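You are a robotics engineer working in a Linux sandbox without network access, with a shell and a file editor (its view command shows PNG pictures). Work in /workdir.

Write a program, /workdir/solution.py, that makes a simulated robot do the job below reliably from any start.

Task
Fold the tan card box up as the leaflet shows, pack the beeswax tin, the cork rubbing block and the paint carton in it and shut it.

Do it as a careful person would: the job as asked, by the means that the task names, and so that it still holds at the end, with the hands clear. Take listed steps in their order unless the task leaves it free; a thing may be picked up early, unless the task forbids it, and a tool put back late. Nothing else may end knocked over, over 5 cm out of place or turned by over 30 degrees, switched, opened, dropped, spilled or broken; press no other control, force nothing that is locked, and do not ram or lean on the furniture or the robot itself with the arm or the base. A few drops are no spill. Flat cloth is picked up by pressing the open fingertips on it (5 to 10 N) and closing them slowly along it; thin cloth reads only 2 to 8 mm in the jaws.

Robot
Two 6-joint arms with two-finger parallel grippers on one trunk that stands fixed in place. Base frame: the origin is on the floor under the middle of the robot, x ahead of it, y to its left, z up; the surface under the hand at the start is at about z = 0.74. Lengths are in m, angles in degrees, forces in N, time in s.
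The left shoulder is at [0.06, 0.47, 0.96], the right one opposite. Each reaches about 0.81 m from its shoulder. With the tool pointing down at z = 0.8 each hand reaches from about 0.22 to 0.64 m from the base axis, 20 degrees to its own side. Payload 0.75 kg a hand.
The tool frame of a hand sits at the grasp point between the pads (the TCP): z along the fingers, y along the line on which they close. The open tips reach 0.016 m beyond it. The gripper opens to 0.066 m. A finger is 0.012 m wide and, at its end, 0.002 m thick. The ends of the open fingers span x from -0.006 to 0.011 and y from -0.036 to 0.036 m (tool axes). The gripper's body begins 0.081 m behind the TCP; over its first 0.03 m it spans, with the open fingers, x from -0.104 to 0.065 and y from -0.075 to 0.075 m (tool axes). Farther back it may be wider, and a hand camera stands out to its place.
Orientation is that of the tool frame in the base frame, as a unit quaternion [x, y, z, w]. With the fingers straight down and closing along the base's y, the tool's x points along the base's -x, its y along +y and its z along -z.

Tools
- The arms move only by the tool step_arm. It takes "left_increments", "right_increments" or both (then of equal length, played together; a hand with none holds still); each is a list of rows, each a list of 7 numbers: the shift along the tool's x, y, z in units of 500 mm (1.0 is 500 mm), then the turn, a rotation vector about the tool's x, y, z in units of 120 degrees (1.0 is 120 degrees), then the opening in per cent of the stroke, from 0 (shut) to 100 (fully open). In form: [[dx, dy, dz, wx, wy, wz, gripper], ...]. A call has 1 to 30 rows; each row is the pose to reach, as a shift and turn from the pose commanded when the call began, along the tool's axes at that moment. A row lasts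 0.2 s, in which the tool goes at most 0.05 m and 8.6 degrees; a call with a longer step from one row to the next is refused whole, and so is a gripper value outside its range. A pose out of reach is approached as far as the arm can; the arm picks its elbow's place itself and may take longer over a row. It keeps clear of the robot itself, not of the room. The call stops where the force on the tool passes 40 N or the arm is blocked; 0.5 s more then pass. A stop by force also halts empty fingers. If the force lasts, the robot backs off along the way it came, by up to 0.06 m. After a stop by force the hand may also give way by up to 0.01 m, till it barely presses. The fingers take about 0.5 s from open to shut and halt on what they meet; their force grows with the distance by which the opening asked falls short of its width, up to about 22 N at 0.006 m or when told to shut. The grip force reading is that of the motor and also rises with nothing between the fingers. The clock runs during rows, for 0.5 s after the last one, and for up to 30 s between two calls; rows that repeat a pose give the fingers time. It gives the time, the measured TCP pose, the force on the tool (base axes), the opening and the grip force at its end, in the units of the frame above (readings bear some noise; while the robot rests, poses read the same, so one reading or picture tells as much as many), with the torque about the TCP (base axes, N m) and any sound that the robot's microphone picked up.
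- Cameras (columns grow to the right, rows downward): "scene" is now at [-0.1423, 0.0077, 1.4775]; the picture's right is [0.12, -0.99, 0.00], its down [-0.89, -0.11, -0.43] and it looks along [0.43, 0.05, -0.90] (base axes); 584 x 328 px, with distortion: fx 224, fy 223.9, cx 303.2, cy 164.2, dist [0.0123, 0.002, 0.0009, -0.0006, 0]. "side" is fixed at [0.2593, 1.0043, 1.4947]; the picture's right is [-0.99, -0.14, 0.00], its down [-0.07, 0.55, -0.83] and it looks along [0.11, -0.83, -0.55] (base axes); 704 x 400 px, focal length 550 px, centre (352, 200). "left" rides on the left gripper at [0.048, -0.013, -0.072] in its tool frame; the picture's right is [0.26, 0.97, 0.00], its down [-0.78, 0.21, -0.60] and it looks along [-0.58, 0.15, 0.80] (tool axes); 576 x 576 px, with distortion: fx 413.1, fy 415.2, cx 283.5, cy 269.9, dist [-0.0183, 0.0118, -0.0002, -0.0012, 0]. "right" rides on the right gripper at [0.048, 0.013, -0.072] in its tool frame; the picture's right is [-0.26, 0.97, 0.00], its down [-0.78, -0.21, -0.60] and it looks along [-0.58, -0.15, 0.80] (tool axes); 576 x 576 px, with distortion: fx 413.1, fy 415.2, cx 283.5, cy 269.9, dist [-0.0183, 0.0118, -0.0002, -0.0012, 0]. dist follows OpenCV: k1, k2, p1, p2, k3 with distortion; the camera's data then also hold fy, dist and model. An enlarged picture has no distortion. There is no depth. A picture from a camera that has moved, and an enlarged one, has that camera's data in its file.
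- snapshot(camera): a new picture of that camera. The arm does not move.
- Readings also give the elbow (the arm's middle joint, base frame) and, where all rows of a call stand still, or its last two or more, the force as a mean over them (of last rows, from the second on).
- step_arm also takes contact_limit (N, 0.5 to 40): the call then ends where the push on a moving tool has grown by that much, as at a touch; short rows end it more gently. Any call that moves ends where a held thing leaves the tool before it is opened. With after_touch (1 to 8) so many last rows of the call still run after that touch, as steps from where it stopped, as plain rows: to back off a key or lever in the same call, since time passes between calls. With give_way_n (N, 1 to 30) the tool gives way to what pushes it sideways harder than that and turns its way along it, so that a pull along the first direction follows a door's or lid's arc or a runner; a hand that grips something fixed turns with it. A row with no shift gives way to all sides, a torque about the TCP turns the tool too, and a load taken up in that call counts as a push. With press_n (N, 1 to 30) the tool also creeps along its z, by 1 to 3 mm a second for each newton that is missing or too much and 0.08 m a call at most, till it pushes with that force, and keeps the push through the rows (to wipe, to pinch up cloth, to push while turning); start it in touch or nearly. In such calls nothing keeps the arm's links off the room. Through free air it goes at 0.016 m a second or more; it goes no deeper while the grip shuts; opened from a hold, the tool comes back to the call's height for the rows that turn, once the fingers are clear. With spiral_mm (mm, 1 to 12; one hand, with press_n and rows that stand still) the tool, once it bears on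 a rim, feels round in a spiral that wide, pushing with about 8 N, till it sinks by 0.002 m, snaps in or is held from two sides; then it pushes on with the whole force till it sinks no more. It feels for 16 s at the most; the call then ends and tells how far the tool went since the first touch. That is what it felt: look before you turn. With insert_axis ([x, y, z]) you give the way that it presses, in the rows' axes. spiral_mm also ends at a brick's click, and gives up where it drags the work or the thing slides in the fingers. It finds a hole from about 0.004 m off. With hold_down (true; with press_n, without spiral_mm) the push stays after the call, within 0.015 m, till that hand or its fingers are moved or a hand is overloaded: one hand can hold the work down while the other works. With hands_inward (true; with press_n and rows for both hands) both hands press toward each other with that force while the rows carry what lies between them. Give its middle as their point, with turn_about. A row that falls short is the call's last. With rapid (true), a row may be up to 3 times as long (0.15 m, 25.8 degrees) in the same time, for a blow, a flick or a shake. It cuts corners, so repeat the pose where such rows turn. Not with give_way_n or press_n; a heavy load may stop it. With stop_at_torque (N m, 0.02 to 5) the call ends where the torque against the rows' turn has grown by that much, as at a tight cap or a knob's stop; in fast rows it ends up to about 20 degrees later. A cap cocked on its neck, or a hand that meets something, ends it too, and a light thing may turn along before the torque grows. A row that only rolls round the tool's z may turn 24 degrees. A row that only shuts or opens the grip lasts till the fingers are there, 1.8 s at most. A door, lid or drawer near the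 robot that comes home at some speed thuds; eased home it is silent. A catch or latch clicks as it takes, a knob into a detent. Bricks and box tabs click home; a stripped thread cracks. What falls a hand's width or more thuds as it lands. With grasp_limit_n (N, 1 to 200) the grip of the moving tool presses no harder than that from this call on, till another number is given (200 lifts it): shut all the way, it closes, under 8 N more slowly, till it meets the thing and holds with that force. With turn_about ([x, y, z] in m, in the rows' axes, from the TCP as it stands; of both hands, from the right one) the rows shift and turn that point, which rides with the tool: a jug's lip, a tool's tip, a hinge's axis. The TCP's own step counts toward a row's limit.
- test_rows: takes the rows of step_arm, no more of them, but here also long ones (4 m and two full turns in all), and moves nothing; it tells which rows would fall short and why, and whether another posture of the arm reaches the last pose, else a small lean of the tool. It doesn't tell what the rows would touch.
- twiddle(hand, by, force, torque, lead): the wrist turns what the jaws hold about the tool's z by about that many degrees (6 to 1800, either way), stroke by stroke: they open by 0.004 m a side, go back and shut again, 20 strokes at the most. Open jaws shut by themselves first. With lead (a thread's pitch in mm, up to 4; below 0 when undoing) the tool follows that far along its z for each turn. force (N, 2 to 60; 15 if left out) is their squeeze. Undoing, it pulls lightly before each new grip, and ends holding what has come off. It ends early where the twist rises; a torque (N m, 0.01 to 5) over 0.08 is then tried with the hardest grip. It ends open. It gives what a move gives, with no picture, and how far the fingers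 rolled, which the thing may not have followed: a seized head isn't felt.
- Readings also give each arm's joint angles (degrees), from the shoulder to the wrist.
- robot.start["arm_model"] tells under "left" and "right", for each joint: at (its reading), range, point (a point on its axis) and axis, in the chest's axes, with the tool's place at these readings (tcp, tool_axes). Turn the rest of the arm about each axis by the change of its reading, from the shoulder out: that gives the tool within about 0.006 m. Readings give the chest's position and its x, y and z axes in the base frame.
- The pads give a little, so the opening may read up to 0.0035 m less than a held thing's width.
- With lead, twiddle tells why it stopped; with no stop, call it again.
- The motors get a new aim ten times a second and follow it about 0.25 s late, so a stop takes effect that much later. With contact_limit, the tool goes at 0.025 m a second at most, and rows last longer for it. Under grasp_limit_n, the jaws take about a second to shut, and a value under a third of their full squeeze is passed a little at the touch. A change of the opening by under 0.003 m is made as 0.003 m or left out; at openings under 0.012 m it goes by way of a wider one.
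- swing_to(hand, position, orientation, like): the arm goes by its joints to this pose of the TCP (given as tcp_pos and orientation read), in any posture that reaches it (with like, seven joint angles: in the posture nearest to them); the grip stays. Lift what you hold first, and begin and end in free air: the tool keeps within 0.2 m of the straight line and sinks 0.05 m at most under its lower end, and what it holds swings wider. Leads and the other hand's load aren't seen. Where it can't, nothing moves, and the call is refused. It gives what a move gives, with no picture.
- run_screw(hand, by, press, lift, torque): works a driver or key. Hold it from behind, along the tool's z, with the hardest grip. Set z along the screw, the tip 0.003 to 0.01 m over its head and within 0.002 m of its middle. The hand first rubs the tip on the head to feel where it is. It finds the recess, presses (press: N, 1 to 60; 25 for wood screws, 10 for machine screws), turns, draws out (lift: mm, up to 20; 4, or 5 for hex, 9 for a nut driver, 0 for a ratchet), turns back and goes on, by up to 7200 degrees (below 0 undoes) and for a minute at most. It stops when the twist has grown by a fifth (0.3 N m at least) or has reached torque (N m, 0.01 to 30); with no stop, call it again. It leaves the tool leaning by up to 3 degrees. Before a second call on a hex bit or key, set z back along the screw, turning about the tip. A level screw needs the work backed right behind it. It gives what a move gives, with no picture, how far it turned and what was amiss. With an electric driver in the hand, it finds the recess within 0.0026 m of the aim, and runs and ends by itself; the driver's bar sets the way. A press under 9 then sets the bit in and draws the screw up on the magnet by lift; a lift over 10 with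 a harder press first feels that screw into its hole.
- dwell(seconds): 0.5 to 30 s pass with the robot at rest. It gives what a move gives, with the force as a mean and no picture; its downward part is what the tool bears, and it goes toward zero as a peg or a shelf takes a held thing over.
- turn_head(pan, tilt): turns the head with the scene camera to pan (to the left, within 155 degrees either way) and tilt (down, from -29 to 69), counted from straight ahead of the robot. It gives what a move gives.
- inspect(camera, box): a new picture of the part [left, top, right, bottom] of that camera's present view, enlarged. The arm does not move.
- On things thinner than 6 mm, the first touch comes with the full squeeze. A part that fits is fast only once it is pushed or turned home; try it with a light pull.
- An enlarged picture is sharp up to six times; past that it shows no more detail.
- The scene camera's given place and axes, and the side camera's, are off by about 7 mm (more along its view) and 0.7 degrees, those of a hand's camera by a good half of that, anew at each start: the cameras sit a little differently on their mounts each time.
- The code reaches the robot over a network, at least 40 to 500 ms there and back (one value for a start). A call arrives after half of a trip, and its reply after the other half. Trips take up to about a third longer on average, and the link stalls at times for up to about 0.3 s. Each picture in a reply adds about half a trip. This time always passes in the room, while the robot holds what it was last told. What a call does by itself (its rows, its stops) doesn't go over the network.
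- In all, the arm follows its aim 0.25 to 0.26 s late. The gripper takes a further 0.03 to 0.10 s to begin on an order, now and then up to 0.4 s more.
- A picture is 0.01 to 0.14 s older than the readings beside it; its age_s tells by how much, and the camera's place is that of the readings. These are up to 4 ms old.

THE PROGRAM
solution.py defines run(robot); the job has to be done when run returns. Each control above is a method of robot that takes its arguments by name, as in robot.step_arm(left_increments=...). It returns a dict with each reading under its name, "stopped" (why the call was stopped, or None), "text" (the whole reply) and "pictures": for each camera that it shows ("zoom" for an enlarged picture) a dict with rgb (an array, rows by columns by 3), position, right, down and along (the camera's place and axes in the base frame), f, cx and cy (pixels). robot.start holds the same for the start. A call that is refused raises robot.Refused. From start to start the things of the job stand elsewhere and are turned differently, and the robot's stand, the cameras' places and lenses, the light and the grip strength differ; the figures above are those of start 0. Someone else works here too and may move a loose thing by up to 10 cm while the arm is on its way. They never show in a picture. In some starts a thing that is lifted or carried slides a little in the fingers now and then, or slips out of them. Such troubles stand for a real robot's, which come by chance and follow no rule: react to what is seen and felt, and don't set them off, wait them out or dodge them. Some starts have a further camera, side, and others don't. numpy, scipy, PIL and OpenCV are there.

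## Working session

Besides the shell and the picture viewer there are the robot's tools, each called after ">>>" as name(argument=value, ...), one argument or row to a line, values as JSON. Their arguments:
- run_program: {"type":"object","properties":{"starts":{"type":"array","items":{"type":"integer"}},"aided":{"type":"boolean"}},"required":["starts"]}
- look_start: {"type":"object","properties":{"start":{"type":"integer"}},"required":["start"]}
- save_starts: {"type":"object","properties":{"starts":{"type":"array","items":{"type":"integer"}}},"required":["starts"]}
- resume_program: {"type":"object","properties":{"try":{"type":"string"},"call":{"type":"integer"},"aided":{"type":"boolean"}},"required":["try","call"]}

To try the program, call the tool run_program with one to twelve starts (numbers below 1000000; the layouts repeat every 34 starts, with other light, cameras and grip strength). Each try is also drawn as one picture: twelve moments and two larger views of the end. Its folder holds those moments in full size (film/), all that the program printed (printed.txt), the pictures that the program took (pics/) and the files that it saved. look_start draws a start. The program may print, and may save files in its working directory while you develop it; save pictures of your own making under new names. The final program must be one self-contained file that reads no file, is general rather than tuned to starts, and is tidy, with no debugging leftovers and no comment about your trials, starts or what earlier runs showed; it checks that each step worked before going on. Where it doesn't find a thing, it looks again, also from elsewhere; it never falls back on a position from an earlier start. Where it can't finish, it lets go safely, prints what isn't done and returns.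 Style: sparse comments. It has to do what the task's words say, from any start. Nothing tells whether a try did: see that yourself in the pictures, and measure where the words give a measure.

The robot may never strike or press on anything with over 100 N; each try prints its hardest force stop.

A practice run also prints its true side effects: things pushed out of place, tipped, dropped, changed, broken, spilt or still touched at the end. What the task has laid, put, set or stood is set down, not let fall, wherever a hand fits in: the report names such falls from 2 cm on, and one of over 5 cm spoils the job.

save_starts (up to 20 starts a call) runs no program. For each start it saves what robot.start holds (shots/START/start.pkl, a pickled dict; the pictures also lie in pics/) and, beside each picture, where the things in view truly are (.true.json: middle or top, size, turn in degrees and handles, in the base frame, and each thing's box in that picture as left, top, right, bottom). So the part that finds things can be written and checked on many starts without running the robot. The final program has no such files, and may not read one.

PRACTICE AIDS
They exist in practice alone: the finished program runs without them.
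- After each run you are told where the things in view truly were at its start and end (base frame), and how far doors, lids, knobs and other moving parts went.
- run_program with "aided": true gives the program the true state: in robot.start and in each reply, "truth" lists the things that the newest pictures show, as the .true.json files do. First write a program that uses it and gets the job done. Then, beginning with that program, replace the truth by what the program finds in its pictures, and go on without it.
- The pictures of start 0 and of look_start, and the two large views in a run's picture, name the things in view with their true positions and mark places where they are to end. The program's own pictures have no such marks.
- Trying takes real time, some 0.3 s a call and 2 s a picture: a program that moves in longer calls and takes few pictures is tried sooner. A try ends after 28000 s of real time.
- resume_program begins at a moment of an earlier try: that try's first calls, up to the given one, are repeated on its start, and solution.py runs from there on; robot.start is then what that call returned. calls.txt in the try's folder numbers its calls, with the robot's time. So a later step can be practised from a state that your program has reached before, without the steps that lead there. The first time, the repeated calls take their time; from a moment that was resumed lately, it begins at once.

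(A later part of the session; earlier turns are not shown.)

View /workdir/m.png

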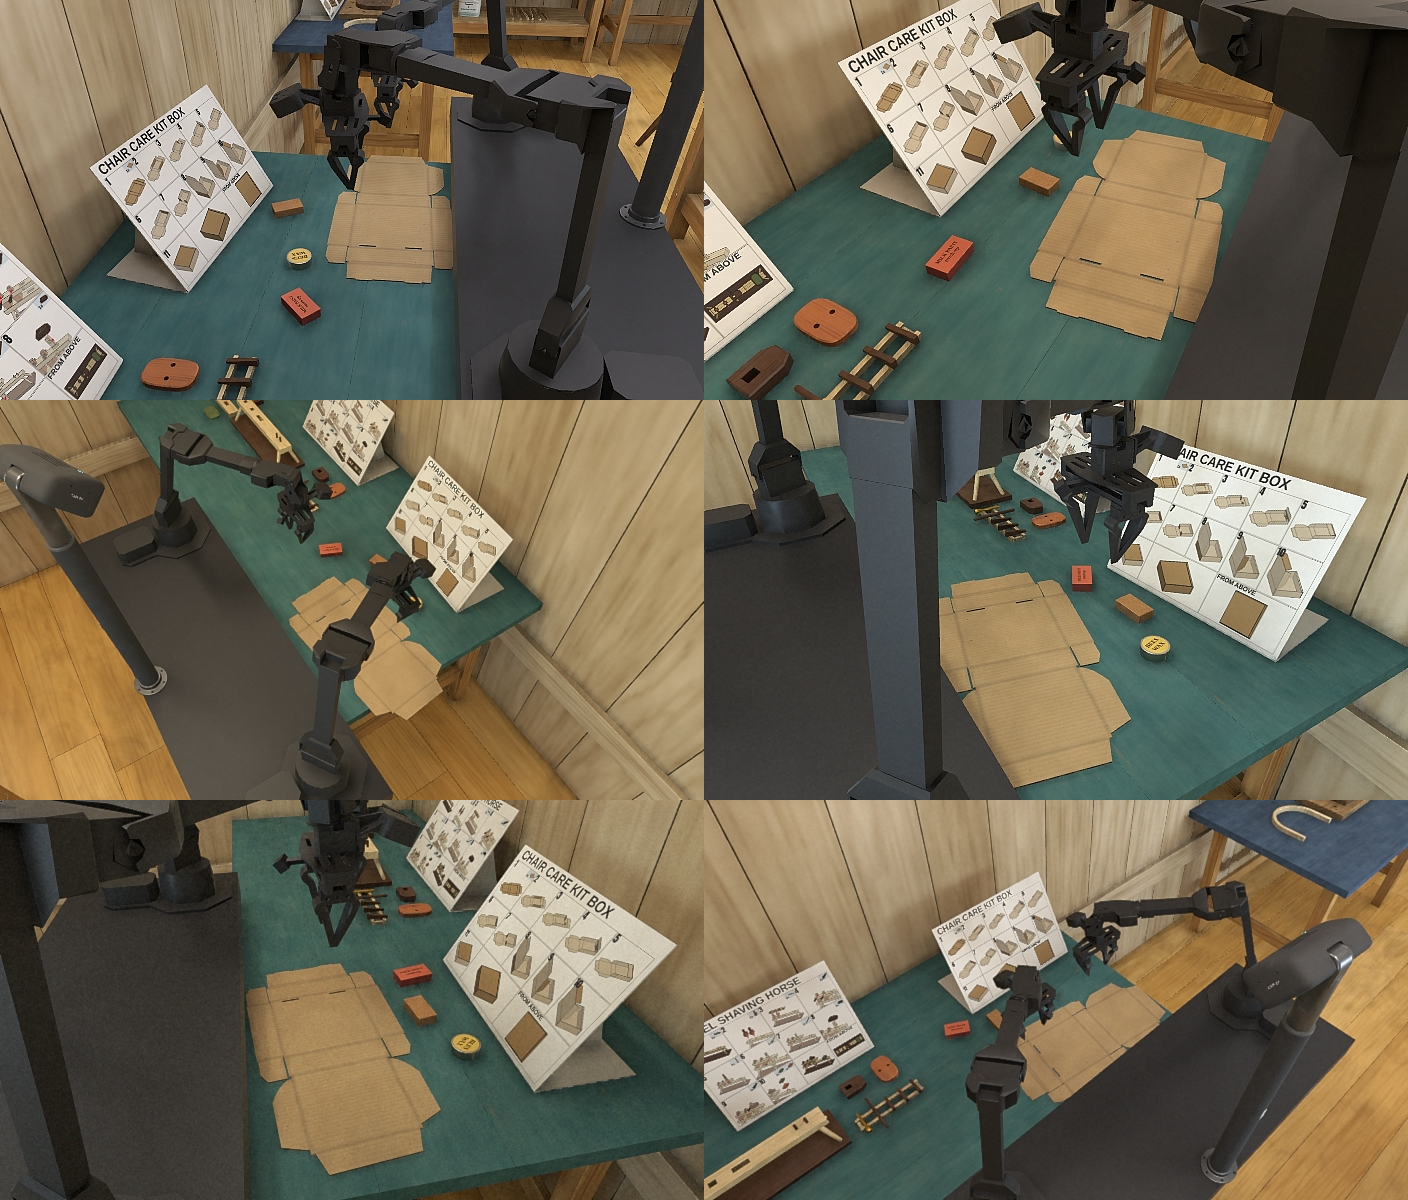

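```bash
cd /workdir; cat > solution.py <<'E'
import numpy as np, json
from PIL import Image
def run(robot):
    print([m for m in dir(robot) if not m.startswith('_')])
    print(json.dumps(robot.start.get('truth'),indent=0).replace('\n',' '))
    for b in ([440,40,690,270],[450,60,570,170],[530,90,680,200],[440,130,570,230],[510,140,660,290]):
        r=robot.inspect(camera='side',box=b)
        print(r['text'])
    for b in ([230,150,430,380],[240,150,410,260],[260,250,440,380]):
        r=robot.inspect(camera='side',box=b)
    r=robot.step_arm(left_increments=[[0,0,0,0,0,0,0]]*3)
    print(r['text'],list(r['pictures']),r.keys())
    print(json.dumps(r.get('truth')))
    r=robot.test_rows(left_increments=[[0,0,0.4,0,0,0,0],[-0.5,0,0.4,0,0,0,0],[-1,0,0.4,0,0,0,0]])
    print(r)
    r=robot.turn_head(pan=0,tilt=45)
    print(r['text'],list(r['pictures']))
    r=robot.dwell(seconds=0.5)
    print(r['text'],list(r['pictures']))
E
```

```text
(no output)
```

>>> run_program(
  starts=[4],
  aided=true,
)

```text
start 4: the program ran to its end; ended at 9 s after 12 calls; force stops 0; side effects: none; picture: runs/003_start4/film.png
truly, at the start (base frame, m): tan card box middle [0.326, 0.027, 0.741], turned -175.0 degrees; beeswax tin middle [0.567, -0.113, 0.75], turned -142.0 degrees; tan card box inside top [0.326, 0.026, 0.743], turned -175.0 degrees; cork rubbing block middle [0.519, 0.007, 0.75], turned 99.0 degrees; paint carton middle [0.542, 0.131, 0.75], turned 9.0 degrees; tan card box left front ear middle [0.432, 0.149, 0.741], turned to -0.0 degrees (shut 90.0, open 0.0); tan card box wall top middle [0.314, 0.166, 0.741], turned to -0.0 degrees (shut 90.0, open 0.0); tan card box inner wall middle [0.312, 0.193, 0.741], turned to -0.0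 degrees (shut 90.0, open 0.0); tan card box front wall middle [0.317, 0.138, 0.741], turned to -0.0 degrees (shut 90.0, open 0.0); tan card box left side middle [0.442, 0.037, 0.741], turned to 0.0 degrees (shut 90.0, open 0.0); tan card box lid middle [0.344, -0.189, 0.741], turned to 0.0 degrees (shut 90.0, open 0.0); tan card box right front ear middle [0.201, 0.13, 0.741], turned to -0.0 degrees (shut 90.0, open 0.0); tan card box back wall middle [0.335, -0.084, 0.741], turned to -0.0 degrees (shut 90.0, open 0.0); tan card box right lid wing middle [0.238, -0.201, 0.741], turned to 0.0 degrees (shut 90.0, open 0.0); tan card box right back ear middle [0.219, -0.093, 0.741], turned to 0.0 degrees (shut 90.0, open 0.0); tan card box left lid wing middle [0.45, -0.184, 0.741], turned to 0.0 degrees (shut 90.0, open 0.0)
truly, at the end (base frame, m): tan card box middle [0.326, 0.027, 0.741], turned -175.0 degrees; beeswax tin middle [0.567, -0.113, 0.75], turned -142.0 degrees; tan card box inside top [0.326, 0.026, 0.743], turned -175.0 degrees; cork rubbing block middle [0.519, 0.007, 0.75], turned 99.0 degrees; paint carton middle [0.542, 0.131, 0.75], turned 9.0 degrees; tan card box left front ear middle [0.432, 0.149, 0.741], turned to -0.0 degrees (shut 90.0, open 0.0); tan card box wall top middle [0.314, 0.166, 0.741], turned to -0.0 degrees (shut 90.0, open 0.0); tan card box inner wall middle [0.312, 0.193, 0.741], turned to -0.0 degrees (shut 90.0, open 0.0); tan card box front wall middle [0.317, 0.138, 0.741], turned to -0.0 degrees (shut 90.0, open 0.0); tan card box left side middle [0.442, 0.037, 0.741], turned to 0.0 degrees (shut 90.0, open 0.0); tan card box lid middle [0.344, -0.189, 0.741], turned to 0.0 degrees (shut 90.0, open 0.0); tan card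 box right front ear middle [0.201, 0.13, 0.741], turned to -0.0 degrees (shut 90.0, open 0.0); tan card box back wall middle [0.335, -0.084, 0.741], turned to -0.0 degrees (shut 90.0, open 0.0); tan card box right lid wing middle [0.238, -0.201, 0.741], turned to 0.0 degrees (shut 90.0, open 0.0); tan card box right back ear middle [0.219, -0.093, 0.741], turned to 0.0 degrees (shut 90.0, open 0.0); tan card box left lid wing middle [0.45, -0.184, 0.741], turned to 0.0 degrees (shut 90.0, open 0.0)
truly, parts that move: tan card box left front ear turns from 90 (shut) to 0 (open) degrees: -0 at the start, -0 to -0 on the way, -0 at the end; tan card box wall top turns from 90 (shut) to 0 (open) degrees: -0 at the start, -0 to -0 on the way, -0 at the end; tan card box inner wall turns from 90 (shut) to 0 (open) degrees: -0 at the start, -0 to -0 on the way, -0 at the end; tan card box front wall turns from 90 (shut) to 0 (open) degrees: -0 at the start, -0 to -0 on the way, -0 at the end; tan card box left side turns from 90 (shut) to 0 (open) degrees: 0 at the start, 0 to 0 on the way, 0 at the end; tan card box lid turns from 90 (shut) to 0 (open) degrees: 0 at the start, 0 to 0 on the way, 0 at the end; tan card box right front ear turns from 90 (shut) to 0 (open) degrees: -0 at the start, -0 to -0 on the way, -0 at the end; tan card box back wall turns from 90 (shut) to 0 (open) degrees: -0 at the start, -0 to -0 on the way, -0 at the end
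90.0, 0.0]}, {'name': 'tan card box back wall', 'centre': [0.335, -0.084, 0.741], 'moves': 'turns', 'axis': [-1.0, -0.08, 0.0], 'pivot': [0.333, -0.059, 0.741], 'now': -0.0, 'shut_open': [90.0, 0.0]}, {'name': 'tan card box right lid wing', 'centre': [0.238, -0.201, 0.741], 'handles': [[0.225, -0.214, 0.741]], 'moves': 'turns', 'axis': [-0.08, 1.0, 0.0], 'pivot': [0.257, -0.196, 0.741], 'now': 0.0, 'shut_open': [90.0, 0.0]}, {'name': 'tan card box right back ear', 'centre': [0.219, -0.093, 0.741], 'handles': [[0.225, -0.113, 0.741]], 'moves': 'turns', 'axis': [-1.0, -0.08, 0.0], 'pivot': [0.216, -0.065, 0.741], 'now': 0.0, 'shut_open': [90.0, 0.0]}, {'name': 'tan card box left lid wing', 'centre': [0.45, -0.184, 0.741], 'handles': [[0.465, -0.194, 0.741]], 'moves': 'turns', 'axis': [0.08, -1.0, 0.0], 'pivot': [0.43, -0.182, 0.741], 'now': 0.0, 'shut_open': [90.0, 0.0]}], 'pictures': {}}
clock: 7.7
left_tcp_pos: [0.4073, 0.1802, 0.9668]
left_orientation: [0.001, 1.0, 0.005, -0.005]
left_contact_force: [-2.0, 2.2, -2.3]
left_torque: [-0.16, -0.15, -0.04]
left_gripper_width: 0.0
left_finger_force: 18.3
left_joint angles: [39.8, 20.4, 0.0, 80.0, 0.1, 80.5, 39.7]
left_elbow: [0.183, 0.367, 1.2209]
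right_tcp_pos: [0.3221, -0.1487, 1.0434]
right_orientation: [-0.001, 1.0, -0.004, -0.004]
right_contact_force: [0.5, -0.5, 0.0]
right_torque: [0.08, -0.04, 0.03]
right_gripper_width: 0.066
right_finger_force: 0.2
right_joint angles: [50.8, 11.2, 0.0, 78.7, 0.0, 90.7, 50.7]
right_elbow: [0.1338, -0.3791, 1.2429]
chest position: [-0.0001, -0.0002, 0.9599]
chest axes: [[1.0, 0.0, 0.0], [0.0, 1.0, 0.0], [0.0, 0.0, 1.0]]
head pan, tilt: [0.0, 45.1] []
clock: 9.1
left_tcp_pos: [0.4073, 0.1802, 0.9669]
left_orientation: [0.001, 1.0, 0.005, -0.005]
left_contact_force: [-2.4, 1.0, -1.9]
left_mean force: [-1.4, 1.31, -1.15]
left_torque: [-0.13, -0.12, 0.0]
left_gripper_width: 0.0
left_finger_force: 17.5
left_joint angles: [39.8, 20.4, 0.0, 80.0, 0.1, 80.5, 39.7]
left_elbow: [0.183, 0.367, 1.2209]
right_tcp_pos: [0.3221, -0.1487, 1.0434]
right_orientation: [-0.001, 1.0, -0.004, -0.004]
right_contact_force: [0.4, -1.0, -0.8]
right_mean force: [-0.49, -0.58, -0.24]
right_torque: [0.08, 0.01, 0.0]
right_gripper_width: 0.066
right_finger_force: 0.0
right_joint angles: [50.8, 11.2, 0.0, 78.7, 0.0, 90.7, 50.7]
right_elbow: [0.1338, -0.3791, 1.2429]
chest position: [-0.0001, -0.0002, 0.9599]
chest axes: [[1.0, 0.0, 0.0], [0.0, 1.0, 0.0], [0.0, 0.0, 1.0]]
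head pan, tilt: [0.0, 45.1] []
```

```bash
cd /workdir; ls -R runs/003_start4; cat runs/003_start4/calls.txt; head -c 9000 runs/003_start4/printed.txt
```

```text
runs/003_start4:
calls.txt
film
film.png
pics
printed.txt
solution.py

runs/003_start4/film:
00_0s.png
01_0s.png
02_0s.png
03_6s.png
04_6s.png
05_6s.png
06_6s.png
07_6s.png
08_6s.png
09_9s.png
10_9s.png
11_9s.png

runs/003_start4/pics:
000_left.json
000_left.png
000_right.json
000_right.png
000_scene.json
000_scene.png
000_side.json
000_side.png
001_zoom.json
001_zoom.png
002_zoom.json
002_zoom.png
003_zoom.json
003_zoom.png
004_zoom.json
004_zoom.png
005_zoom.json
005_zoom.png
006_zoom.json
006_zoom.png
007_zoom.json
007_zoom.png
008_zoom.json
008_zoom.png
1 0.2 s inspect
2 0.8 s inspect
3 1.2 s inspect
4 1.7 s inspect
5 2.2 s inspect
6 2.8 s inspect
7 3.3 s inspect
8 3.8 s inspect
9 5.8 s step_arm
10 6.3 s test_rows
11 7.7 s turn_head
12 9.1 s dwell
['Refused', 'start']
[ { "name": "tan card box", "centre": [ 0.326, 0.027, 0.741 ], "size": [ 0.183, 0.173, 0.003 ], "yaw": -175.0, "tilt": 0, "foot_top_z": [ 0.74, 0.743 ] }, { "name": "beeswax tin", "centre": [ 0.567, -0.113, 0.75 ], "size": [ 0.053, 0.053, 0.02 ], "yaw": -142.0, "tilt": 0, "foot_top_z": [ 0.74, 0.76 ] }, { "name": "tan card box inside", "top": [ 0.326, 0.026, 0.743 ], "size": [ 0.156, 0.136 ], "yaw": -175.0 }, { "name": "cork rubbing block", "centre": [ 0.519, 0.007, 0.75 ], "size": [ 0.07, 0.04, 0.02 ], "yaw": 99.0, "tilt": 0, "foot_top_z": [ 0.74, 0.76 ] }, { "name": "paint carton", "centre": [ 0.542, 0.131, 0.75 ], "size": [ 0.075, 0.042, 0.02 ], "yaw": 9.0, "tilt": 0, "foot_top_z": [ 0.74, 0.76 ] }, { "name": "tan card box left front ear", "centre": [ 0.432, 0.149, 0.741 ], "handles": [ [ 0.42, 0.171, 0.741 ] ], "moves": "turns", "axis":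 [ 1.0, 0.08, 0.0 ], "pivot": [ 0.435, 0.12, 0.741 ], "now": -0.0, "shut_open": [ 90.0, 0.0 ] }, { "name": "tan card box wall top", "centre": [ 0.314, 0.166, 0.741 ], "moves": "turns", "axis": [ 1.0, 0.08, 0.0 ], "pivot": [ 0.314, 0.162, 0.741 ], "now": -0.0, "shut_open": [ 90.0, 0.0 ] }, { "name": "tan card box inner wall", "centre": [ 0.312, 0.193, 0.741 ], "handles": [ [ 0.311, 0.209, 0.741 ] ], "moves": "turns", "axis": [ 1.0, 0.08, 0.0 ], "pivot": [ 0.314, 0.169, 0.741 ], "now": -0.0, "shut_open": [ 90.0, 0.0 ] }, { "name": "tan card box front wall", "centre": [ 0.317, 0.138, 0.741 ], "moves": "turns", "axis": [ 1.0, 0.08, 0.0 ], "pivot": [ 0.319, 0.114, 0.741 ], "now": -0.0, "shut_open": [ 90.0, 0.0 ] }, { "name": "tan card box left side", "centre": [ 0.442, 0.037, 0.741 ], "moves": "turns", "axis": [ 0.08, -1.0, 0.0 ], "pivot": [ 0.417, 0.035, 0.741 ], "now": 0.0, "shut_open": [ 90.0, 0.0 ] }, { "name": "tan card box lid", "centre": [ 0.344, -0.189, 0.741 ], "moves": "turns", "axis": [ -1.0, -0.08, 0.0 ], "pivot": [ 0.337, -0.108, 0.741 ], "now": 0.0, "shut_open": [ 90.0, 0.0 ] }, { "name": "tan card box right front ear", "centre": [ 0.201, 0.13, 0.741 ], "handles": [ [ 0.203, 0.153, 0.741 ] ], "moves": "turns", "axis": [ 1.0, 0.08, 0.0 ], "pivot": [ 0.202, 0.101, 0.741 ], "now": -0.0, "shut_open": [ 90.0, 0.0 ] }, { "name": "tan card box back wall", "centre": [ 0.335, -0.084, 0.741 ], "moves": "turns", "axis": [ -1.0, -0.08, 0.0 ], "pivot": [ 0.333, -0.059, 0.741 ], "now": -0.0, "shut_open": [ 90.0, 0.0 ] }, { "name": "tan card box right lid wing", "centre": [ 0.238, -0.201, 0.741 ], "handles": [ [ 0.225, -0.214, 0.741 ] ], "moves": "turns", "axis": [ -0.08, 1.0, 0.0 ], "pivot": [ 0.257, -0.196, 0.741 ], "now": 0.0, "shut_open": [ 90.0, 0.0 ] }, { "name": "tan card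 box right back ear", "centre": [ 0.219, -0.093, 0.741 ], "handles": [ [ 0.225, -0.113, 0.741 ] ], "moves": "turns", "axis": [ -1.0, -0.08, 0.0 ], "pivot": [ 0.216, -0.065, 0.741 ], "now": 0.0, "shut_open": [ 90.0, 0.0 ] }, { "name": "tan card box left lid wing", "centre": [ 0.45, -0.184, 0.741 ], "handles": [ [ 0.465, -0.194, 0.741 ] ], "moves": "turns", "axis": [ 0.08, -1.0, 0.0 ], "pivot": [ 0.43, -0.182, 0.741 ], "now": 0.0, "shut_open": [ 90.0, 0.0 ] } ]
1.74 times; it has an f, cx and cy of its own
3.64 times; it has an f, cx and cy of its own
3.64 times; it has an f, cx and cy of its own
4.00 times; it has an f, cx and cy of its own
2.67 times; it has an f, cx and cy of its own
clock: 5.8
left_tcp_pos: [0.4073, 0.1802, 0.9668]
left_orientation: [0.001, 1.0, 0.005, -0.005]
left_contact_force: [-1.4, 0.9, -0.8]
left_mean force: [-1.42, 1.06, -0.93]
left_torque: [-0.17, -0.14, 0.02]
left_gripper_width: 0.0
left_finger_force: 17.3
left_joint angles: [39.8, 20.4, 0.0, 80.0, 0.1, 80.5, 39.7]
left_elbow: [0.183, 0.367, 1.2209]
right_tcp_pos: [0.3221, -0.1487, 1.0434]
right_orientation: [-0.001, 1.0, -0.004, -0.004]
right_contact_force: [-1.6, -0.2, -1.2]
right_mean force: [-0.53, -0.71, -0.57]
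right_torque: [0.05, -0.02, -0.03]
right_gripper_width: 0.066
right_finger_force: 0.1
right_joint angles: [50.8, 11.2, 0.0, 78.7, 0.0, 90.7, 50.7]
right_elbow: [0.1338, -0.3791, 1.2429]
left joints allow a turn about the tool's z of: [210.0, -130.0]
chest position: [-0.0001, -0.0002, 0.9599]
chest axes: [[1.0, 0.0, 0.0], [0.0, 1.0, 0.0], [0.0, 0.0, 1.0]]
head pan, tilt: [-14.5, 58.0] [] dict_keys(['stopped', 'text', 'clock', 'left_tcp_pos', 'left_orientation', 'left_contact_force', 'left_mean force', 'left_torque', 'left_gripper_width', 'left_finger_force', 'left_joint angles', 'left_elbow', 'right_tcp_pos', 'right_orientation', 'right_contact_force', 'right_mean force', 'right_torque', 'right_gripper_width', 'right_finger_force', 'right_joint angles', 'right_elbow', "left joints allow a turn about the tool's z of", 'chest position', 'chest axes', 'head pan, tilt', 'truth', 'pictures'])
[{"name": "tan card box", "centre": [0.326, 0.027, 0.741], "size": [0.183, 0.173, 0.003], "yaw": -175.0, "tilt": 0, "foot_top_z": [0.74, 0.743]}, {"name": "beeswax tin", "centre": [0.567, -0.113, 0.75], "size": [0.053, 0.053, 0.02], "yaw": -142.0, "tilt": 0, "foot_top_z": [0.74, 0.76]}, {"name": "tan card box inside", "top": [0.326, 0.026, 0.743], "size": [0.156, 0.136], "yaw": -175.0}, {"name": "cork rubbing block", "centre": [0.519, 0.007, 0.75], "size": [0.07, 0.04, 0.02], "yaw": 99.0, "tilt": 0, "foot_top_z": [0.74, 0.76]}, {"name": "paint carton", "centre": [0.542, 0.131, 0.75], "size": [0.075, 0.042, 0.02], "yaw": 9.0, "tilt": 0, "foot_top_z": [0.74, 0.76]}, {"name": "tan card box left front ear", "centre": [0.432, 0.149, 0.741], "handles": [[0.42, 0.171, 0.741]], "moves": "turns", "axis": [1.0, 0.08, 0.0], "pivot": [0.435, 0.12, 0.741], "now": -0.0, "shut_open": [90.0, 0.0]}, {"name":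 "tan card box wall top", "centre": [0.314, 0.166, 0.741], "moves": "turns", "axis": [1.0, 0.08, 0.0], "pivot": [0.314, 0.162, 0.741], "now": -0.0, "shut_open": [90.0, 0.0]}, {"name": "tan card box inner wall", "centre": [0.312, 0.193, 0.741], "handles": [[0.311, 0.209, 0.741]], "moves": "turns", "axis": [1.0, 0.08, 0.0], "pivot": [0.314, 0.169, 0.741], "now": -0.0, "shut_open": [90.0, 0.0]}, {"name": "tan card box front wall", "centre": [0.317, 0.138, 0.741], "moves": "turns", "axis": [1.0, 0.08, 0.0], "pivot": [0.319, 0.114, 0.741], "now": -0.0, "shut_open": [90.0, 0.0]}, {"name": "tan card box left side", "centre": [0.442, 0.037, 0.741], "moves": "turns", "axis": [0.08, -1.0, 0.0], "pivot": [0.417, 0.035, 0.741], "now": 0.0, "shut_open": [90.0, 0.0]}, {"name": "tan card box lid", "centre": [0.344, -0.189, 0.741], "moves": "turns", "axis": [-1.0, -0.08, 0.0], "pivot": [0.337, -0.108, 0.741], "now": 0.0, "shut_open": [90.0, 0.0]}, {"name": "tan card box right front ear", "centre": [0.201, 0.13, 0.741], "handles": [[0.203, 0.153, 0.741]], "moves": "turns", "axis": [1.0, 0.08, 0.0], "pivot": [0.202, 0.101, 0.741], "now": -0.0, "shut_open": [90.0, 0.0]}, {"name": "tan card box back wall", "centre": [0.335, -0.084, 0.741], "moves": "turns", "axis": [-1.0, -0.08, 0.0], "pivot": [0.333, -0.059, 0.741], "now": -0.0, "shut_open": [90.0, 0.0]}, {"name": "tan card box right lid wing", "centre": [0.238, -0.201, 0.741], "handles": [[0.225, -0.214, 0.741]], "moves": "turns", "axis": [-0.08, 1.0, 0.0], "pivot": [0.257, -0.196, 0.741], "now": 0.0, "shut_open": [90.0, 0.0]}, {"name": "tan card box right back ear", "centre": [0.219, -0.093, 0.741], "handles": [[0.225, -0.113, 0.741]], "moves": "turns", "axis": [-1.0, -0.08, 0.0], "pivot": [0.216, -0.065, 0.741], "now": 0.0, "shut_open":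 [90.0, 0.0]}, {"name": "tan card box left lid wing", "centre": [0.45, -0.184, 0.741], "handles": [[0.465, -0.194, 0.741]], "moves": "turns", "axis": [0.08, -1.0, 0.0], "pivot": [0.43, -0.182, 0.741], "now": 0.0, "shut_open": [90.0, 0.0]}]
{'stopped': None, 'text': 'left hand would fall short: row 2, 3 (row 2: joint 2 at its end (1 is at the shoulder); short by 0.072 m and 0.0 degrees; no clear posture reaches the last pose from here)', 'left hand would fall short': 'row 2, 3 (row 2: joint 2 at its end (1 is at the shoulder); short by 0.072 m and 0.0 degrees; no clear posture reaches the last pose from here)', 'truth': [{'name': 'tan card box', 'centre': [0.326, 0.027, 0.741], 'size': [0.183, 0.173, 0.003], 'yaw': -175.0, 'tilt': 0, 'foot_top_z': [0.74, 0.743]}, {'name': 'beeswax tin', 'centre': [0.567, -0.113, 0.75], 'size': [0.053, 0.053, 0.02], 'yaw': -142.0, 'tilt': 0, 'foot_top_z': [0.74, 0.76]}, {'name': 'tan card box inside', 'top': [0.326, 0.026, 0.743], 'size': [0.156, 0.136], 'yaw': -175.0}, {'name': 'cork rubbing block', 'centre': [0.519, 0.007, 0.75], 'size': [0.07, 0.04, 0.02], 'yaw': 99.0, 'tilt': 0, 'foot_top_z': [0.74, 0.76]}, {'name': 'paint carton', 'centre': [0.542, 0.131, 0.75], 'size': [0.075, 0.042, 0.02], 'yaw': 9.0, 'tilt': 0, 'foot_top_z': [0.74, 0.76]}, {'name': 'tan card box left front ear', 'centre': [0.432, 0.149, 0.741], 'handles': [[0.42, 0.171, 0.741]], 'moves': 'turns', 'axis': [1.0, 0.08, 0.0], 'pivot': [0.435, 0.12, 0.741], 'now': -0.0, 'shut_open
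```

View /workdir/runs/003_start4/pics/001_zoom.png

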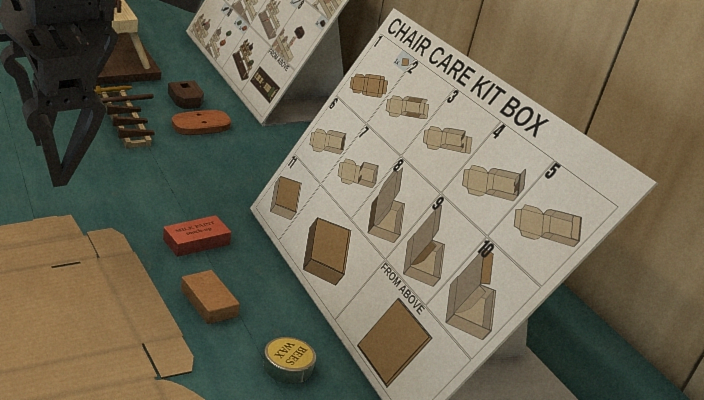

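View /workdir/runs/003_start4/pics/007_zoom.png

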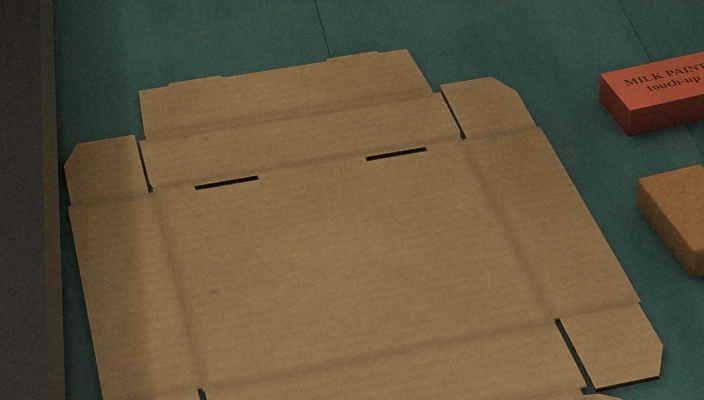

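```bash
cd /workdir; cat > lib0.py <<'E'
import numpy as np, json, cv2
from PIL import Image
from scipy.spatial.transform import Rotation as Rot, Slerp
A=np.array
def unit(v): v=A(v,float); return v/np.linalg.norm(v)
def frame(z,y):
    z=unit(z); y=A(y,float); y=unit(y-z*(y@z)); return np.column_stack([np.cross(y,z),y,z])
DOWN=frame([0,0,-1],[0,1,0])
def rot(axis,deg): return Rot.from_rotvec(unit(axis)*np.radians(deg)).as_matrix()
class Arms:
    def __init__(s,robot):
        s.robot=robot; s.r=robot.start
        s.cmd={h:s.pose(h) for h in('left','right')}
        s.grip={h:min(100,s.r[h+'_gripper_width']/0.066*100) for h in('left','right')}
    def pose(s,h): return A(s.r[h+'_tcp_pos'],float),Rot.from_quat(s.r[h+'_orientation']).as_matrix()
    def line(s,h,p,R=None,g=None,step=0.04,turn=8.0,frm=None):
        p0,R0,g0=frm or (*s.cmd[h],s.grip[h])
        R=R0 if R is None else R; g=g0 if g is None else g
        rv=Rot.from_matrix(R0.T@R).as_rotvec()
        n=max(1,int(np.ceil(max(np.linalg.norm(p-p0)/step,np.degrees(np.linalg.norm(rv))/turn))))
        return [(p0+(p-p0)*k/n,R0@Rot.from_rotvec(rv*k/n).as_matrix(),g) for k in range(1,n+1)]
    def play(s,left=None,right=None,**kw):
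        paths={h:list(p) for h,p in(('left',left),('right',right)) if p}
        n=max(map(len,paths.values()))
        for p in paths.values(): p+= [p[-1]]*(n-len(p))
        for i in range(0,n,30):
            args={}
            for h,P in paths.items():
                p0,R0=s.cmd[h]
                args[h+'_increments']=[[*(R0.T@(p-p0)/0.5).tolist(),*(np.degrees(Rot.from_matrix(R0.T@R).as_rotvec())/120).tolist(),float(g)] for p,R,g in P[i:i+30]]
            s.r=s.robot.step_arm(**args,**kw)
            for h,P in paths.items():
                p,R,g=P[i:i+30][-1]; s.cmd[h]=(p,R); s.grip[h]=g
            if s.r['stopped']:
                print('STOP',s.r['stopped'])
                for h in paths: s.cmd[h]=s.pose(h)
                break
        return s.r
    def go(s,h,p,R=None,g=None,step=0.04,**kw): return s.play(**{h:s.line(h,A(p,float),R,g,step)},**kw)
def project(c,P):
    d=np.atleast_2d(P)-c['position']; z=d@c['along']
    return np.column_stack([c['cx']+c['f']*(d@c['right'])/z,c['cy']+c.get('fy',c['f'])*(d@c['down'])/z])
E
cat lib0.py > solution.py; cat >> solution.py <<'E'
def run(robot):
    a=Arms(robot)
    a.play(left=a.line('left',A([0.3,0.5,1.05]),DOWN),right=a.line('right',A([0.3,-0.5,1.05]),DOWN))
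    robot.turn_head(pan=0,tilt=45)
    c=robot.snapshot(camera='scene')['pictures']['scene']
    def zoom(P,w):
        u,v=project(c,A(P))[0]; h=w*328/584
        return robot.inspect(camera='scene',box=[int(u-w/2),int(v-h/2),int(u+w/2),int(v+h/2)])
    zoom([0.33,-0.04,0.74],200)
    for y in(0.13,0,-0.12,-0.25):
        for x in (0.28,0.39): zoom([x,y,0.74],96)
    zoom([0.7,-0.05,0.85],160)
    a.go('right',[0.42,-0.02,1.03],rot([0,1,0],-25)@DOWN)
    robot.snapshot(camera='right')
    for b in([100,100,300,300],[300,100,500,300],[100,280,300,480],[300,280,500,480]): robot.inspect(camera='right',box=b)
    a.go('right',[0.42,-0.02,1.03],rot([0,1,0],-25)@DOWN@rot([0,0,1],0),g=100)
E
```

```text
(no output)
```

>>> run_program(
  starts=[4],
)

```text
start 4: the program ran to its end; ended at 17 s after 20 calls; force stops 0; side effects: none; picture: runs/004_start4/film.png
truly, at the start (base frame, m): tan card box middle [0.326, 0.027, 0.741], turned -175.0 degrees; beeswax tin middle [0.567, -0.113, 0.75], turned -142.0 degrees; tan card box inside top [0.326, 0.026, 0.743], turned -175.0 degrees; cork rubbing block middle [0.519, 0.007, 0.75], turned 99.0 degrees; paint carton middle [0.542, 0.131, 0.75], turned 9.0 degrees; tan card box left front ear middle [0.432, 0.149, 0.741], turned to -0.0 degrees (shut 90.0, open 0.0); tan card box wall top middle [0.314, 0.166, 0.741], turned to -0.0 degrees (shut 90.0, open 0.0); tan card box inner wall middle [0.312, 0.193, 0.741], turned to -0.0 degrees (shut 90.0, open 0.0); tan card box front wall middle [0.317, 0.138, 0.741], turned to -0.0 degrees (shut 90.0, open 0.0); tan card box left side middle [0.442, 0.037, 0.741], turned to 0.0 degrees (shut 90.0, open 0.0); tan card box lid middle [0.344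, -0.189, 0.741], turned to 0.0 degrees (shut 90.0, open 0.0); tan card box right front ear middle [0.201, 0.13, 0.741], turned to -0.0 degrees (shut 90.0, open 0.0); tan card box back wall middle [0.335, -0.084, 0.741], turned to -0.0 degrees (shut 90.0, open 0.0); tan card box right lid wing middle [0.238, -0.201, 0.741], turned to 0.0 degrees (shut 90.0, open 0.0); tan card box right back ear middle [0.219, -0.093, 0.741], turned to 0.0 degrees (shut 90.0, open 0.0); tan card box left lid wing middle [0.45, -0.184, 0.741], turned to 0.0 degrees (shut 90.0, open 0.0)
truly, at the end (base frame, m): tan card box middle [0.326, 0.027, 0.741], turned -175.0 degrees; beeswax tin middle [0.567, -0.113, 0.75], turned -142.0 degrees; tan card box inside top [0.326, 0.026, 0.743], turned -175.0 degrees; cork rubbing block middle [0.519, 0.007, 0.75], turned 99.0 degrees; paint carton middle [0.542, 0.131, 0.75], turned 9.0 degrees; tan card box left side middle [0.442, 0.037, 0.741], turned to 0.0 degrees (shut 90.0, open 0.0); tan card box left back ear middle [0.45, -0.073, 0.741], turned to 0.0 degrees (shut 90.0, open 0.0); tan card box back wall middle [0.335, -0.084, 0.741], turned to -0.0 degrees (shut 90.0, open 0.0); tan card box left front ear middle [0.432, 0.149, 0.741], turned to -0.0 degrees (shut 90.0, open 0.0); tan card box left lid wing middle [0.45, -0.184, 0.741], turned to 0.0 degrees (shut 90.0, open 0.0); tan card box front wall middle [0.317, 0.138, 0.741], turned to -0.0 degrees (shut 90.0, open 0.0); tan card box lid middle [0.344, -0.189, 0.741], turned to 0.0 degrees (shut 90.0, open 0.0); tan card box wall top middle [0.314, 0.166, 0.741], turned to -0.0 degrees (shut 90.0, open 0.0); tan card box right side middle [0.21, 0.018, 0.741], turned to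 0.0 degrees (shut 90.0, open 0.0); tan card box right back ear middle [0.219, -0.093, 0.741], turned to 0.0 degrees (shut 90.0, open 0.0); tapered walnut key middle [0.532, 0.495, 0.757], turned -90.0 degrees
truly, parts that move: tan card box left front ear turns from 90 (shut) to 0 (open) degrees: -0 at the start, -0 to -0 on the way, -0 at the end; tan card box wall top turns from 90 (shut) to 0 (open) degrees: -0 at the start, -0 to -0 on the way, -0 at the end; tan card box inner wall turns from 90 (shut) to 0 (open) degrees: -0 at the start, -0 to -0 on the way, -0 at the end; tan card box front wall turns from 90 (shut) to 0 (open) degrees: -0 at the start, -0 to -0 on the way, -0 at the end; tan card box left side turns from 90 (shut) to 0 (open) degrees: 0 at the start, 0 to 0 on the way, 0 at the end; tan card box lid turns from 90 (shut) to 0 (open) degrees: 0 at the start, 0 to 0 on the way, 0 at the end; tan card box right front ear turns from 90 (shut) to 0 (open) degrees: -0 at the start, -0 to -0 on the way, -0 at the end; tan card box back wall turns from 90 (shut) to 0 (open) degrees: -0 at the start, -0 to -0 on the way, -0 at the end
```

```bash
cd /workdir; ls runs/004_start4/pics; cat > mont.py <<'E'
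import sys,glob
from PIL import Image,ImageDraw
def mont(files,cols,out='/workdir/m.png',w=None):
    ims=[Image.open(f).convert('RGB') for f in files]
    if w: ims=[i.resize((w,int(i.height*w/i.width)),Image.LANCZOS) for i in ims]
    W=max(i.width for i in ims);H=max(i.height for i in ims)
    M=Image.new('RGB',(W*cols,H*((len(ims)+cols-1)//cols)))
    for k,(i,f) in enumerate(zip(ims,files)):
        ImageDraw.Draw(i).text((3,3),f.split('/')[-1][:-4],fill=(255,255,0)); M.paste(i,(W*(k%cols),H*(k//cols)))
    M.save(out)
if __name__=='__main__':
    mont(sys.argv[3:],int(sys.argv[1]),w=int(sys.argv[2]) or None)
E
python3 mont.py 2 0 $(ls runs/004_start4/pics/*zoom.png | tail -4); cp m.png m1.png;  python3 mont.py 2 0 $(ls runs/004_start4/pics/*zoom.png | head -10)
```

```text
000_left.json
000_left.png
000_right.json
000_right.png
000_scene.json
000_scene.png
000_side.json
000_side.png
003_scene.json
003_scene.png
004_zoom.json
004_zoom.png
005_zoom.json
005_zoom.png
006_zoom.json
006_zoom.png
007_zoom.json
007_zoom.png
008_zoom.json
008_zoom.png
009_zoom.json
009_zoom.png
010_zoom.json
010_zoom.png
011_zoom.json
011_zoom.png
012_zoom.json
012_zoom.png
013_zoom.json
013_zoom.png
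016_right.json
016_right.png
017_zoom.json
017_zoom.png
018_zoom.json
018_zoom.png
020_zoom.json
020_zoom.png
021_zoom.json
021_zoom.png
```

View /workdir/m1.png

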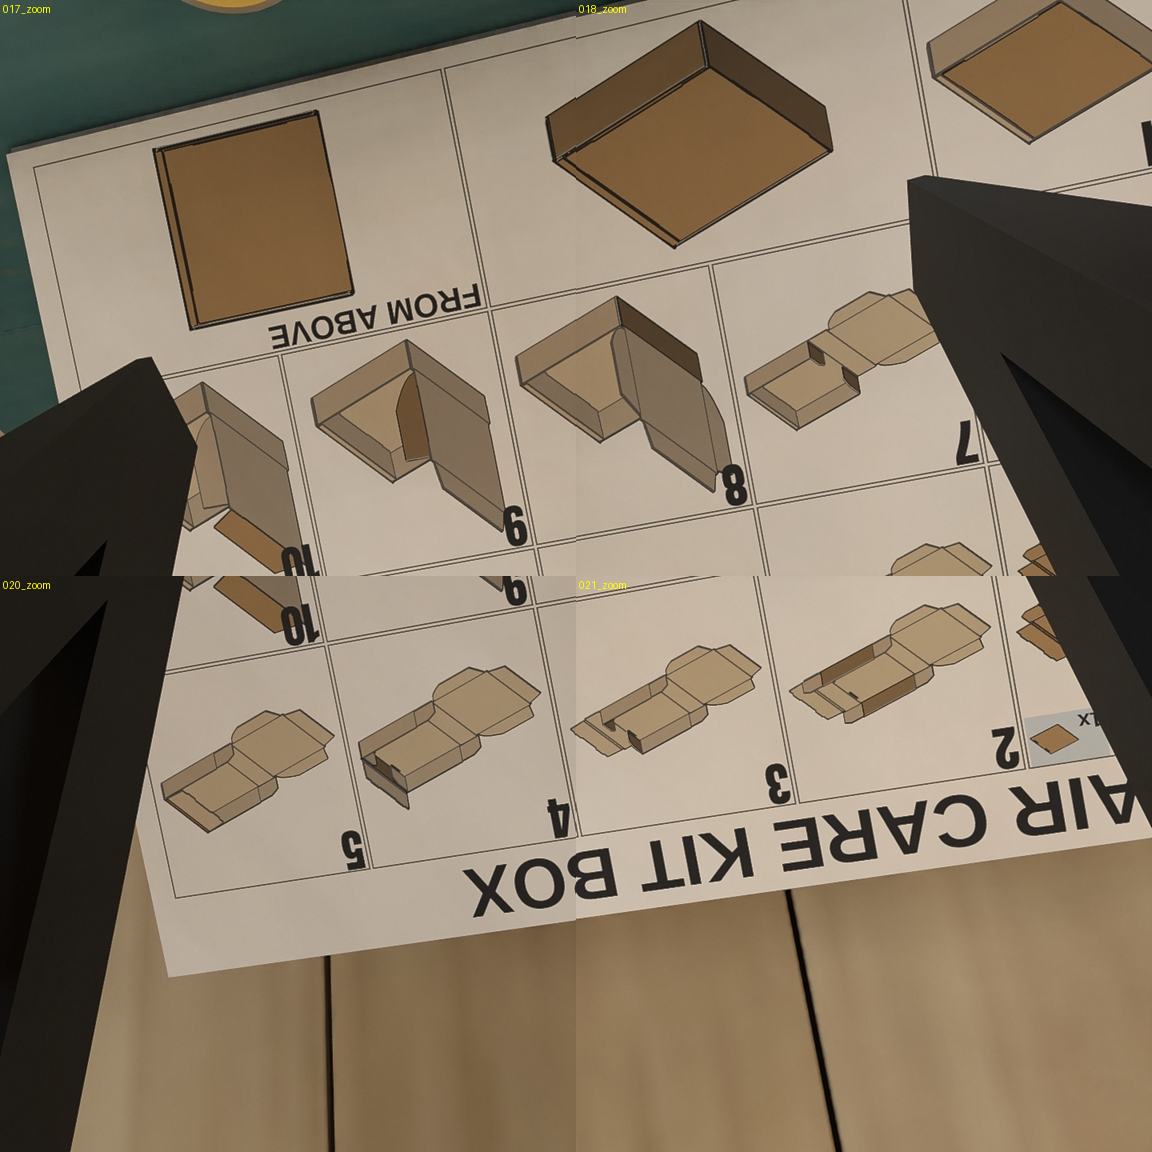

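View /workdir/m.png

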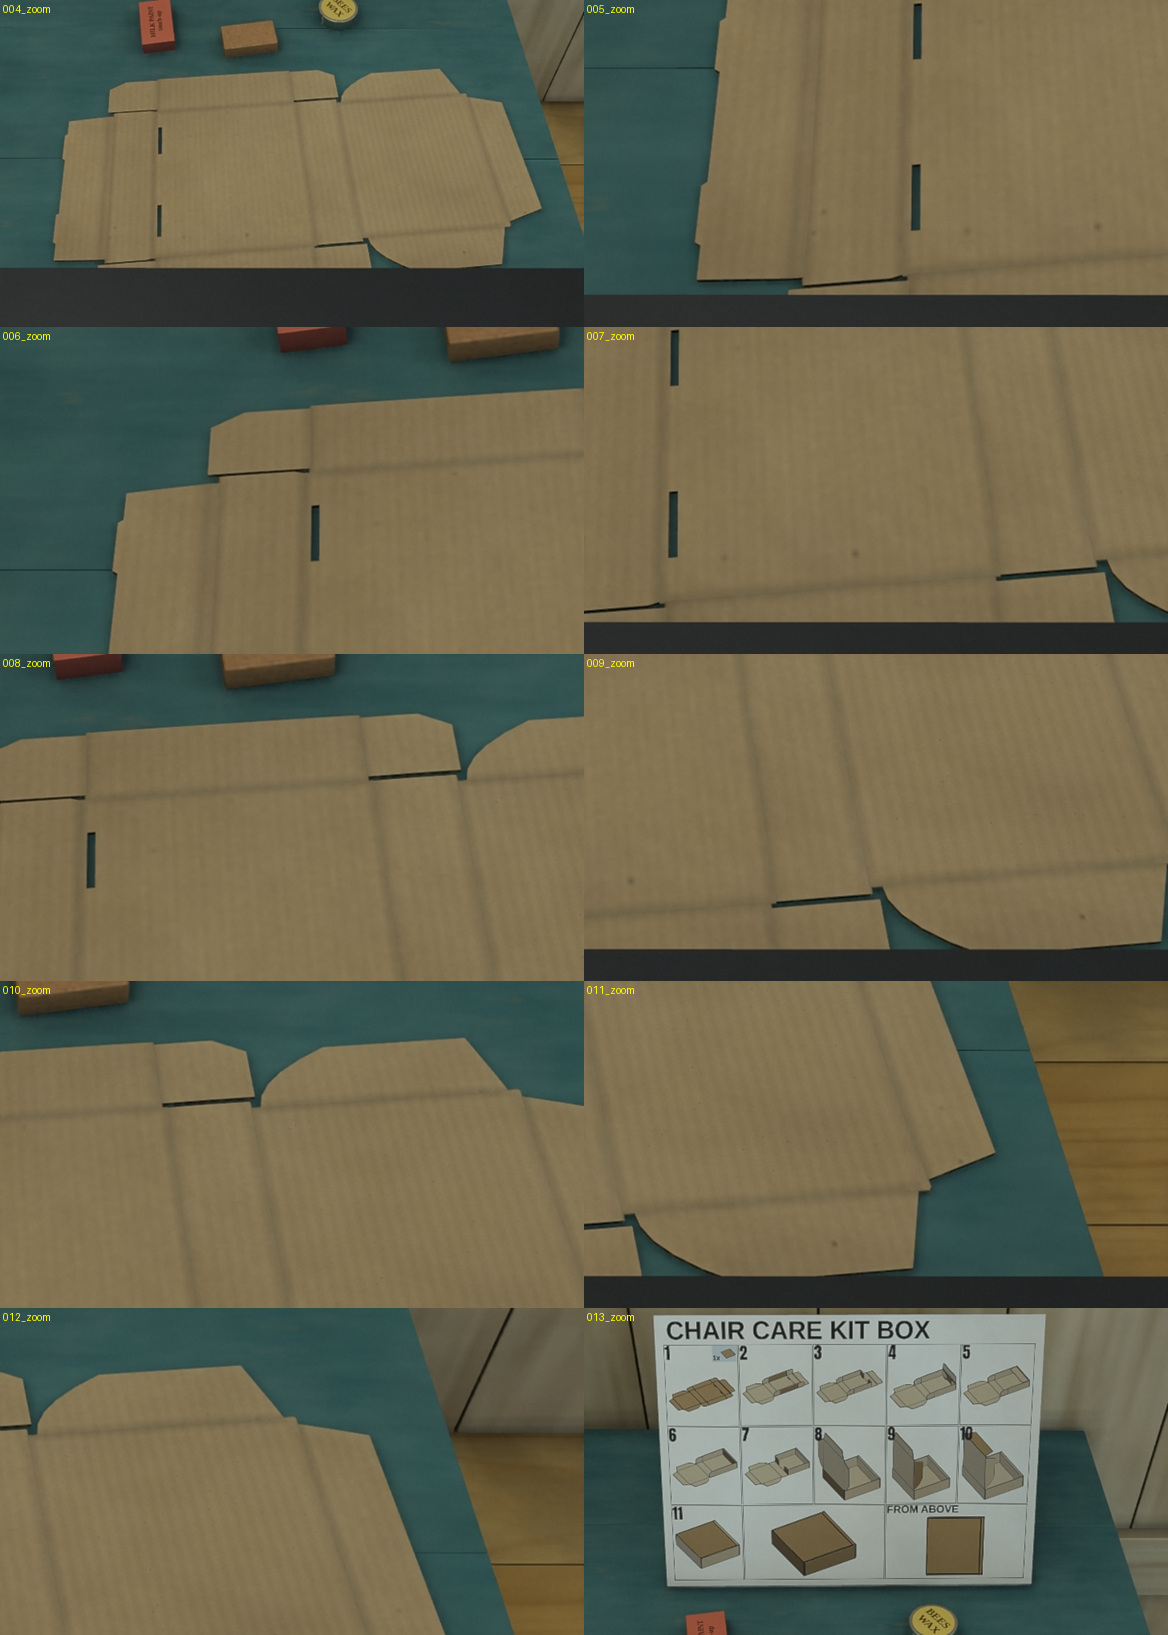

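```bash
cd /workdir; cat > geo.py <<'E'
import json,glob,numpy as np,collections
D=collections.defaultdict(list)
for s in range(34):
    th={}
    for f in glob.glob(f'shots/{s}/pics/*.true.json'):
        for t in json.load(open(f))['things']: th[t['name']]=t
    b=th['tan card box']; c=np.array(b['centre'])
    n='tan card box lid' if 'tan card box lid' in th else None
    if not n: continue
    d=np.array(th[n]['centre'])-c; a=np.arctan2(d[1],d[0])+np.pi/2
    R=np.array([[np.cos(a),-np.sin(a),0],[np.sin(a),np.cos(a),0],[0,0,1]])
    for n,t in th.items():
        if 'pivot' in t:
            D[n].append(np.r_[R.T@(t['centre']-c),R.T@(t['pivot']-c),R.T@(np.array(t.get('handles',[c])[0])-c),R.T@t['axis']/1000]*1000)
np.set_printoptions(precision=1,suppress=True,linewidth=200)
for n,v in sorted(D.items()): print(f'{n[13:]:16}',len(v),np.mean(v,0))
E
python3 geo.py
cat > rect.py <<'E'
import json,glob,numpy as np,cv2
from lib0 import *
c0=A([0.326,0.027]); a=np.radians(4.75)
R=A([[np.cos(a),-np.sin(a)],[np.sin(a),np.cos(a)]])
k=3; Y=np.arange(220*k,-360*k,-1)/k/1000; X=np.arange(170*k,-170*k,-1)/k/1000
YY,XX=np.meshgrid(Y,X); P=np.c_[np.c_[XX.ravel(),YY.ravel()]@R.T+c0,np.full(XX.size,0.7425)]
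out=np.zeros((*XX.shape,3),np.uint8)
for f in sorted(glob.glob('runs/004_start4/pics/*zoom.png'))[:9]:
    c={k_:(A(v) if isinstance(v,list) else v) for k_,v in json.load(open(f[:-3]+'json')).items()}
    uv=project(c,P).astype(np.float32); im=cv2.imread(f)
    u=uv[:,0].reshape(XX.shape);v=uv[:,1].reshape(XX.shape)
    m=(u>2)&(u<581)&(v>2)&(v<324)
    out[m]=cv2.remap(im,u,v,cv2.INTER_CUBIC)[m]
cv2.imwrite('rect_raw.png',out)
for y in range(-350,220,50):
    cv2.line(out,((220-y)*k,0),((220-y)*k,20),(0,255,255)); cv2.putText(out,str(y),((220-y)*k,35),0,0.5,(0,255,255))
for x in range(-150,170,50):
    cv2.line(out,(0,(170-x)*k),(20,(170-x)*k),(0,255,255)); cv2.putText(out,str(x),(22,(170-x)*k),0,0.5,(0,255,255))
cv2.imwrite('m.png',out)
E
python3 rect.py; cat runs/004_start4/pics/005_zoom.json; pip list 2>/dev/null | head -40
```

```text
back wall        33 [  -0.  -111.2    0.    -0.   -86.6    0.     0.     0.     0.    -1.    -0.     0. ]
front wall       31 [ -0.1 111.3   0.   -0.1  86.6   0.    0.    0.    0.    1.   -0.    0. ]
inner wall       29 [ -0.1 166.5   0.   -0.  142.4   0.    0.1 182.7   0.    1.   -0.    0. ]
left back ear    25 [ 116.1 -110.6    0.   116.8  -83.2    0.   106.  -131.6    0.    -1.    -0.     0. ]
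left front ear   24 [116.  112.6   0.  116.8  83.3   0.  106.1 135.2   0.    1.   -0.    0. ]
left lid wing    22 [ 106.  -220.5    0.    87.  -217.3    0.   120.1 -231.6    0.     0.    -1.     0. ]
left side        28 [116.3  -0.    0.   91.5   0.    0.    0.    0.    0.    0.   -1.    0. ]
lid              33 [   0.  -217.3    0.    -0.1 -135.5    0.     0.     0.     0.    -1.    -0.     0. ]
lid flap         6 [  -0.1 -318.6    0.     0.1 -298.5    0.    -0.1 -331.6    0.    -1.    -0.     0. ]
right back ear   28 [-116.1 -110.8    0.  -116.9  -83.1    0.  -111.8 -131.7    0.    -1.     0.     0. ]
right front ear  21 [-116.2  112.5    0.  -116.8   83.3    0.  -112.   135.3    0.     1.     0.     0. ]
right lid wing   23 [-105.9 -220.5    0.   -87.  -217.3    0.  -120.  -231.9    0.    -0.     1.     0. ]
right side       24 [-116.2    0.     0.   -91.5    0.1    0.     0.     0.     0.    -0.     1.     0. ]
wall top         31 [ -0.1 139.3   0.    0.  135.5   0.    0.    0.    0.    1.   -0.    0. ]
{"position": [-0.1198, 0.0001, 1.5034], "right": [0.0014, -1.0, 0.0], "down": [-0.706, -0.001, -0.7082], "along": [0.7082, 0.001, -0.706], "f": 1549.9, "cx": 535.1, "cy": -319.5, "age_s": 0.041}
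```

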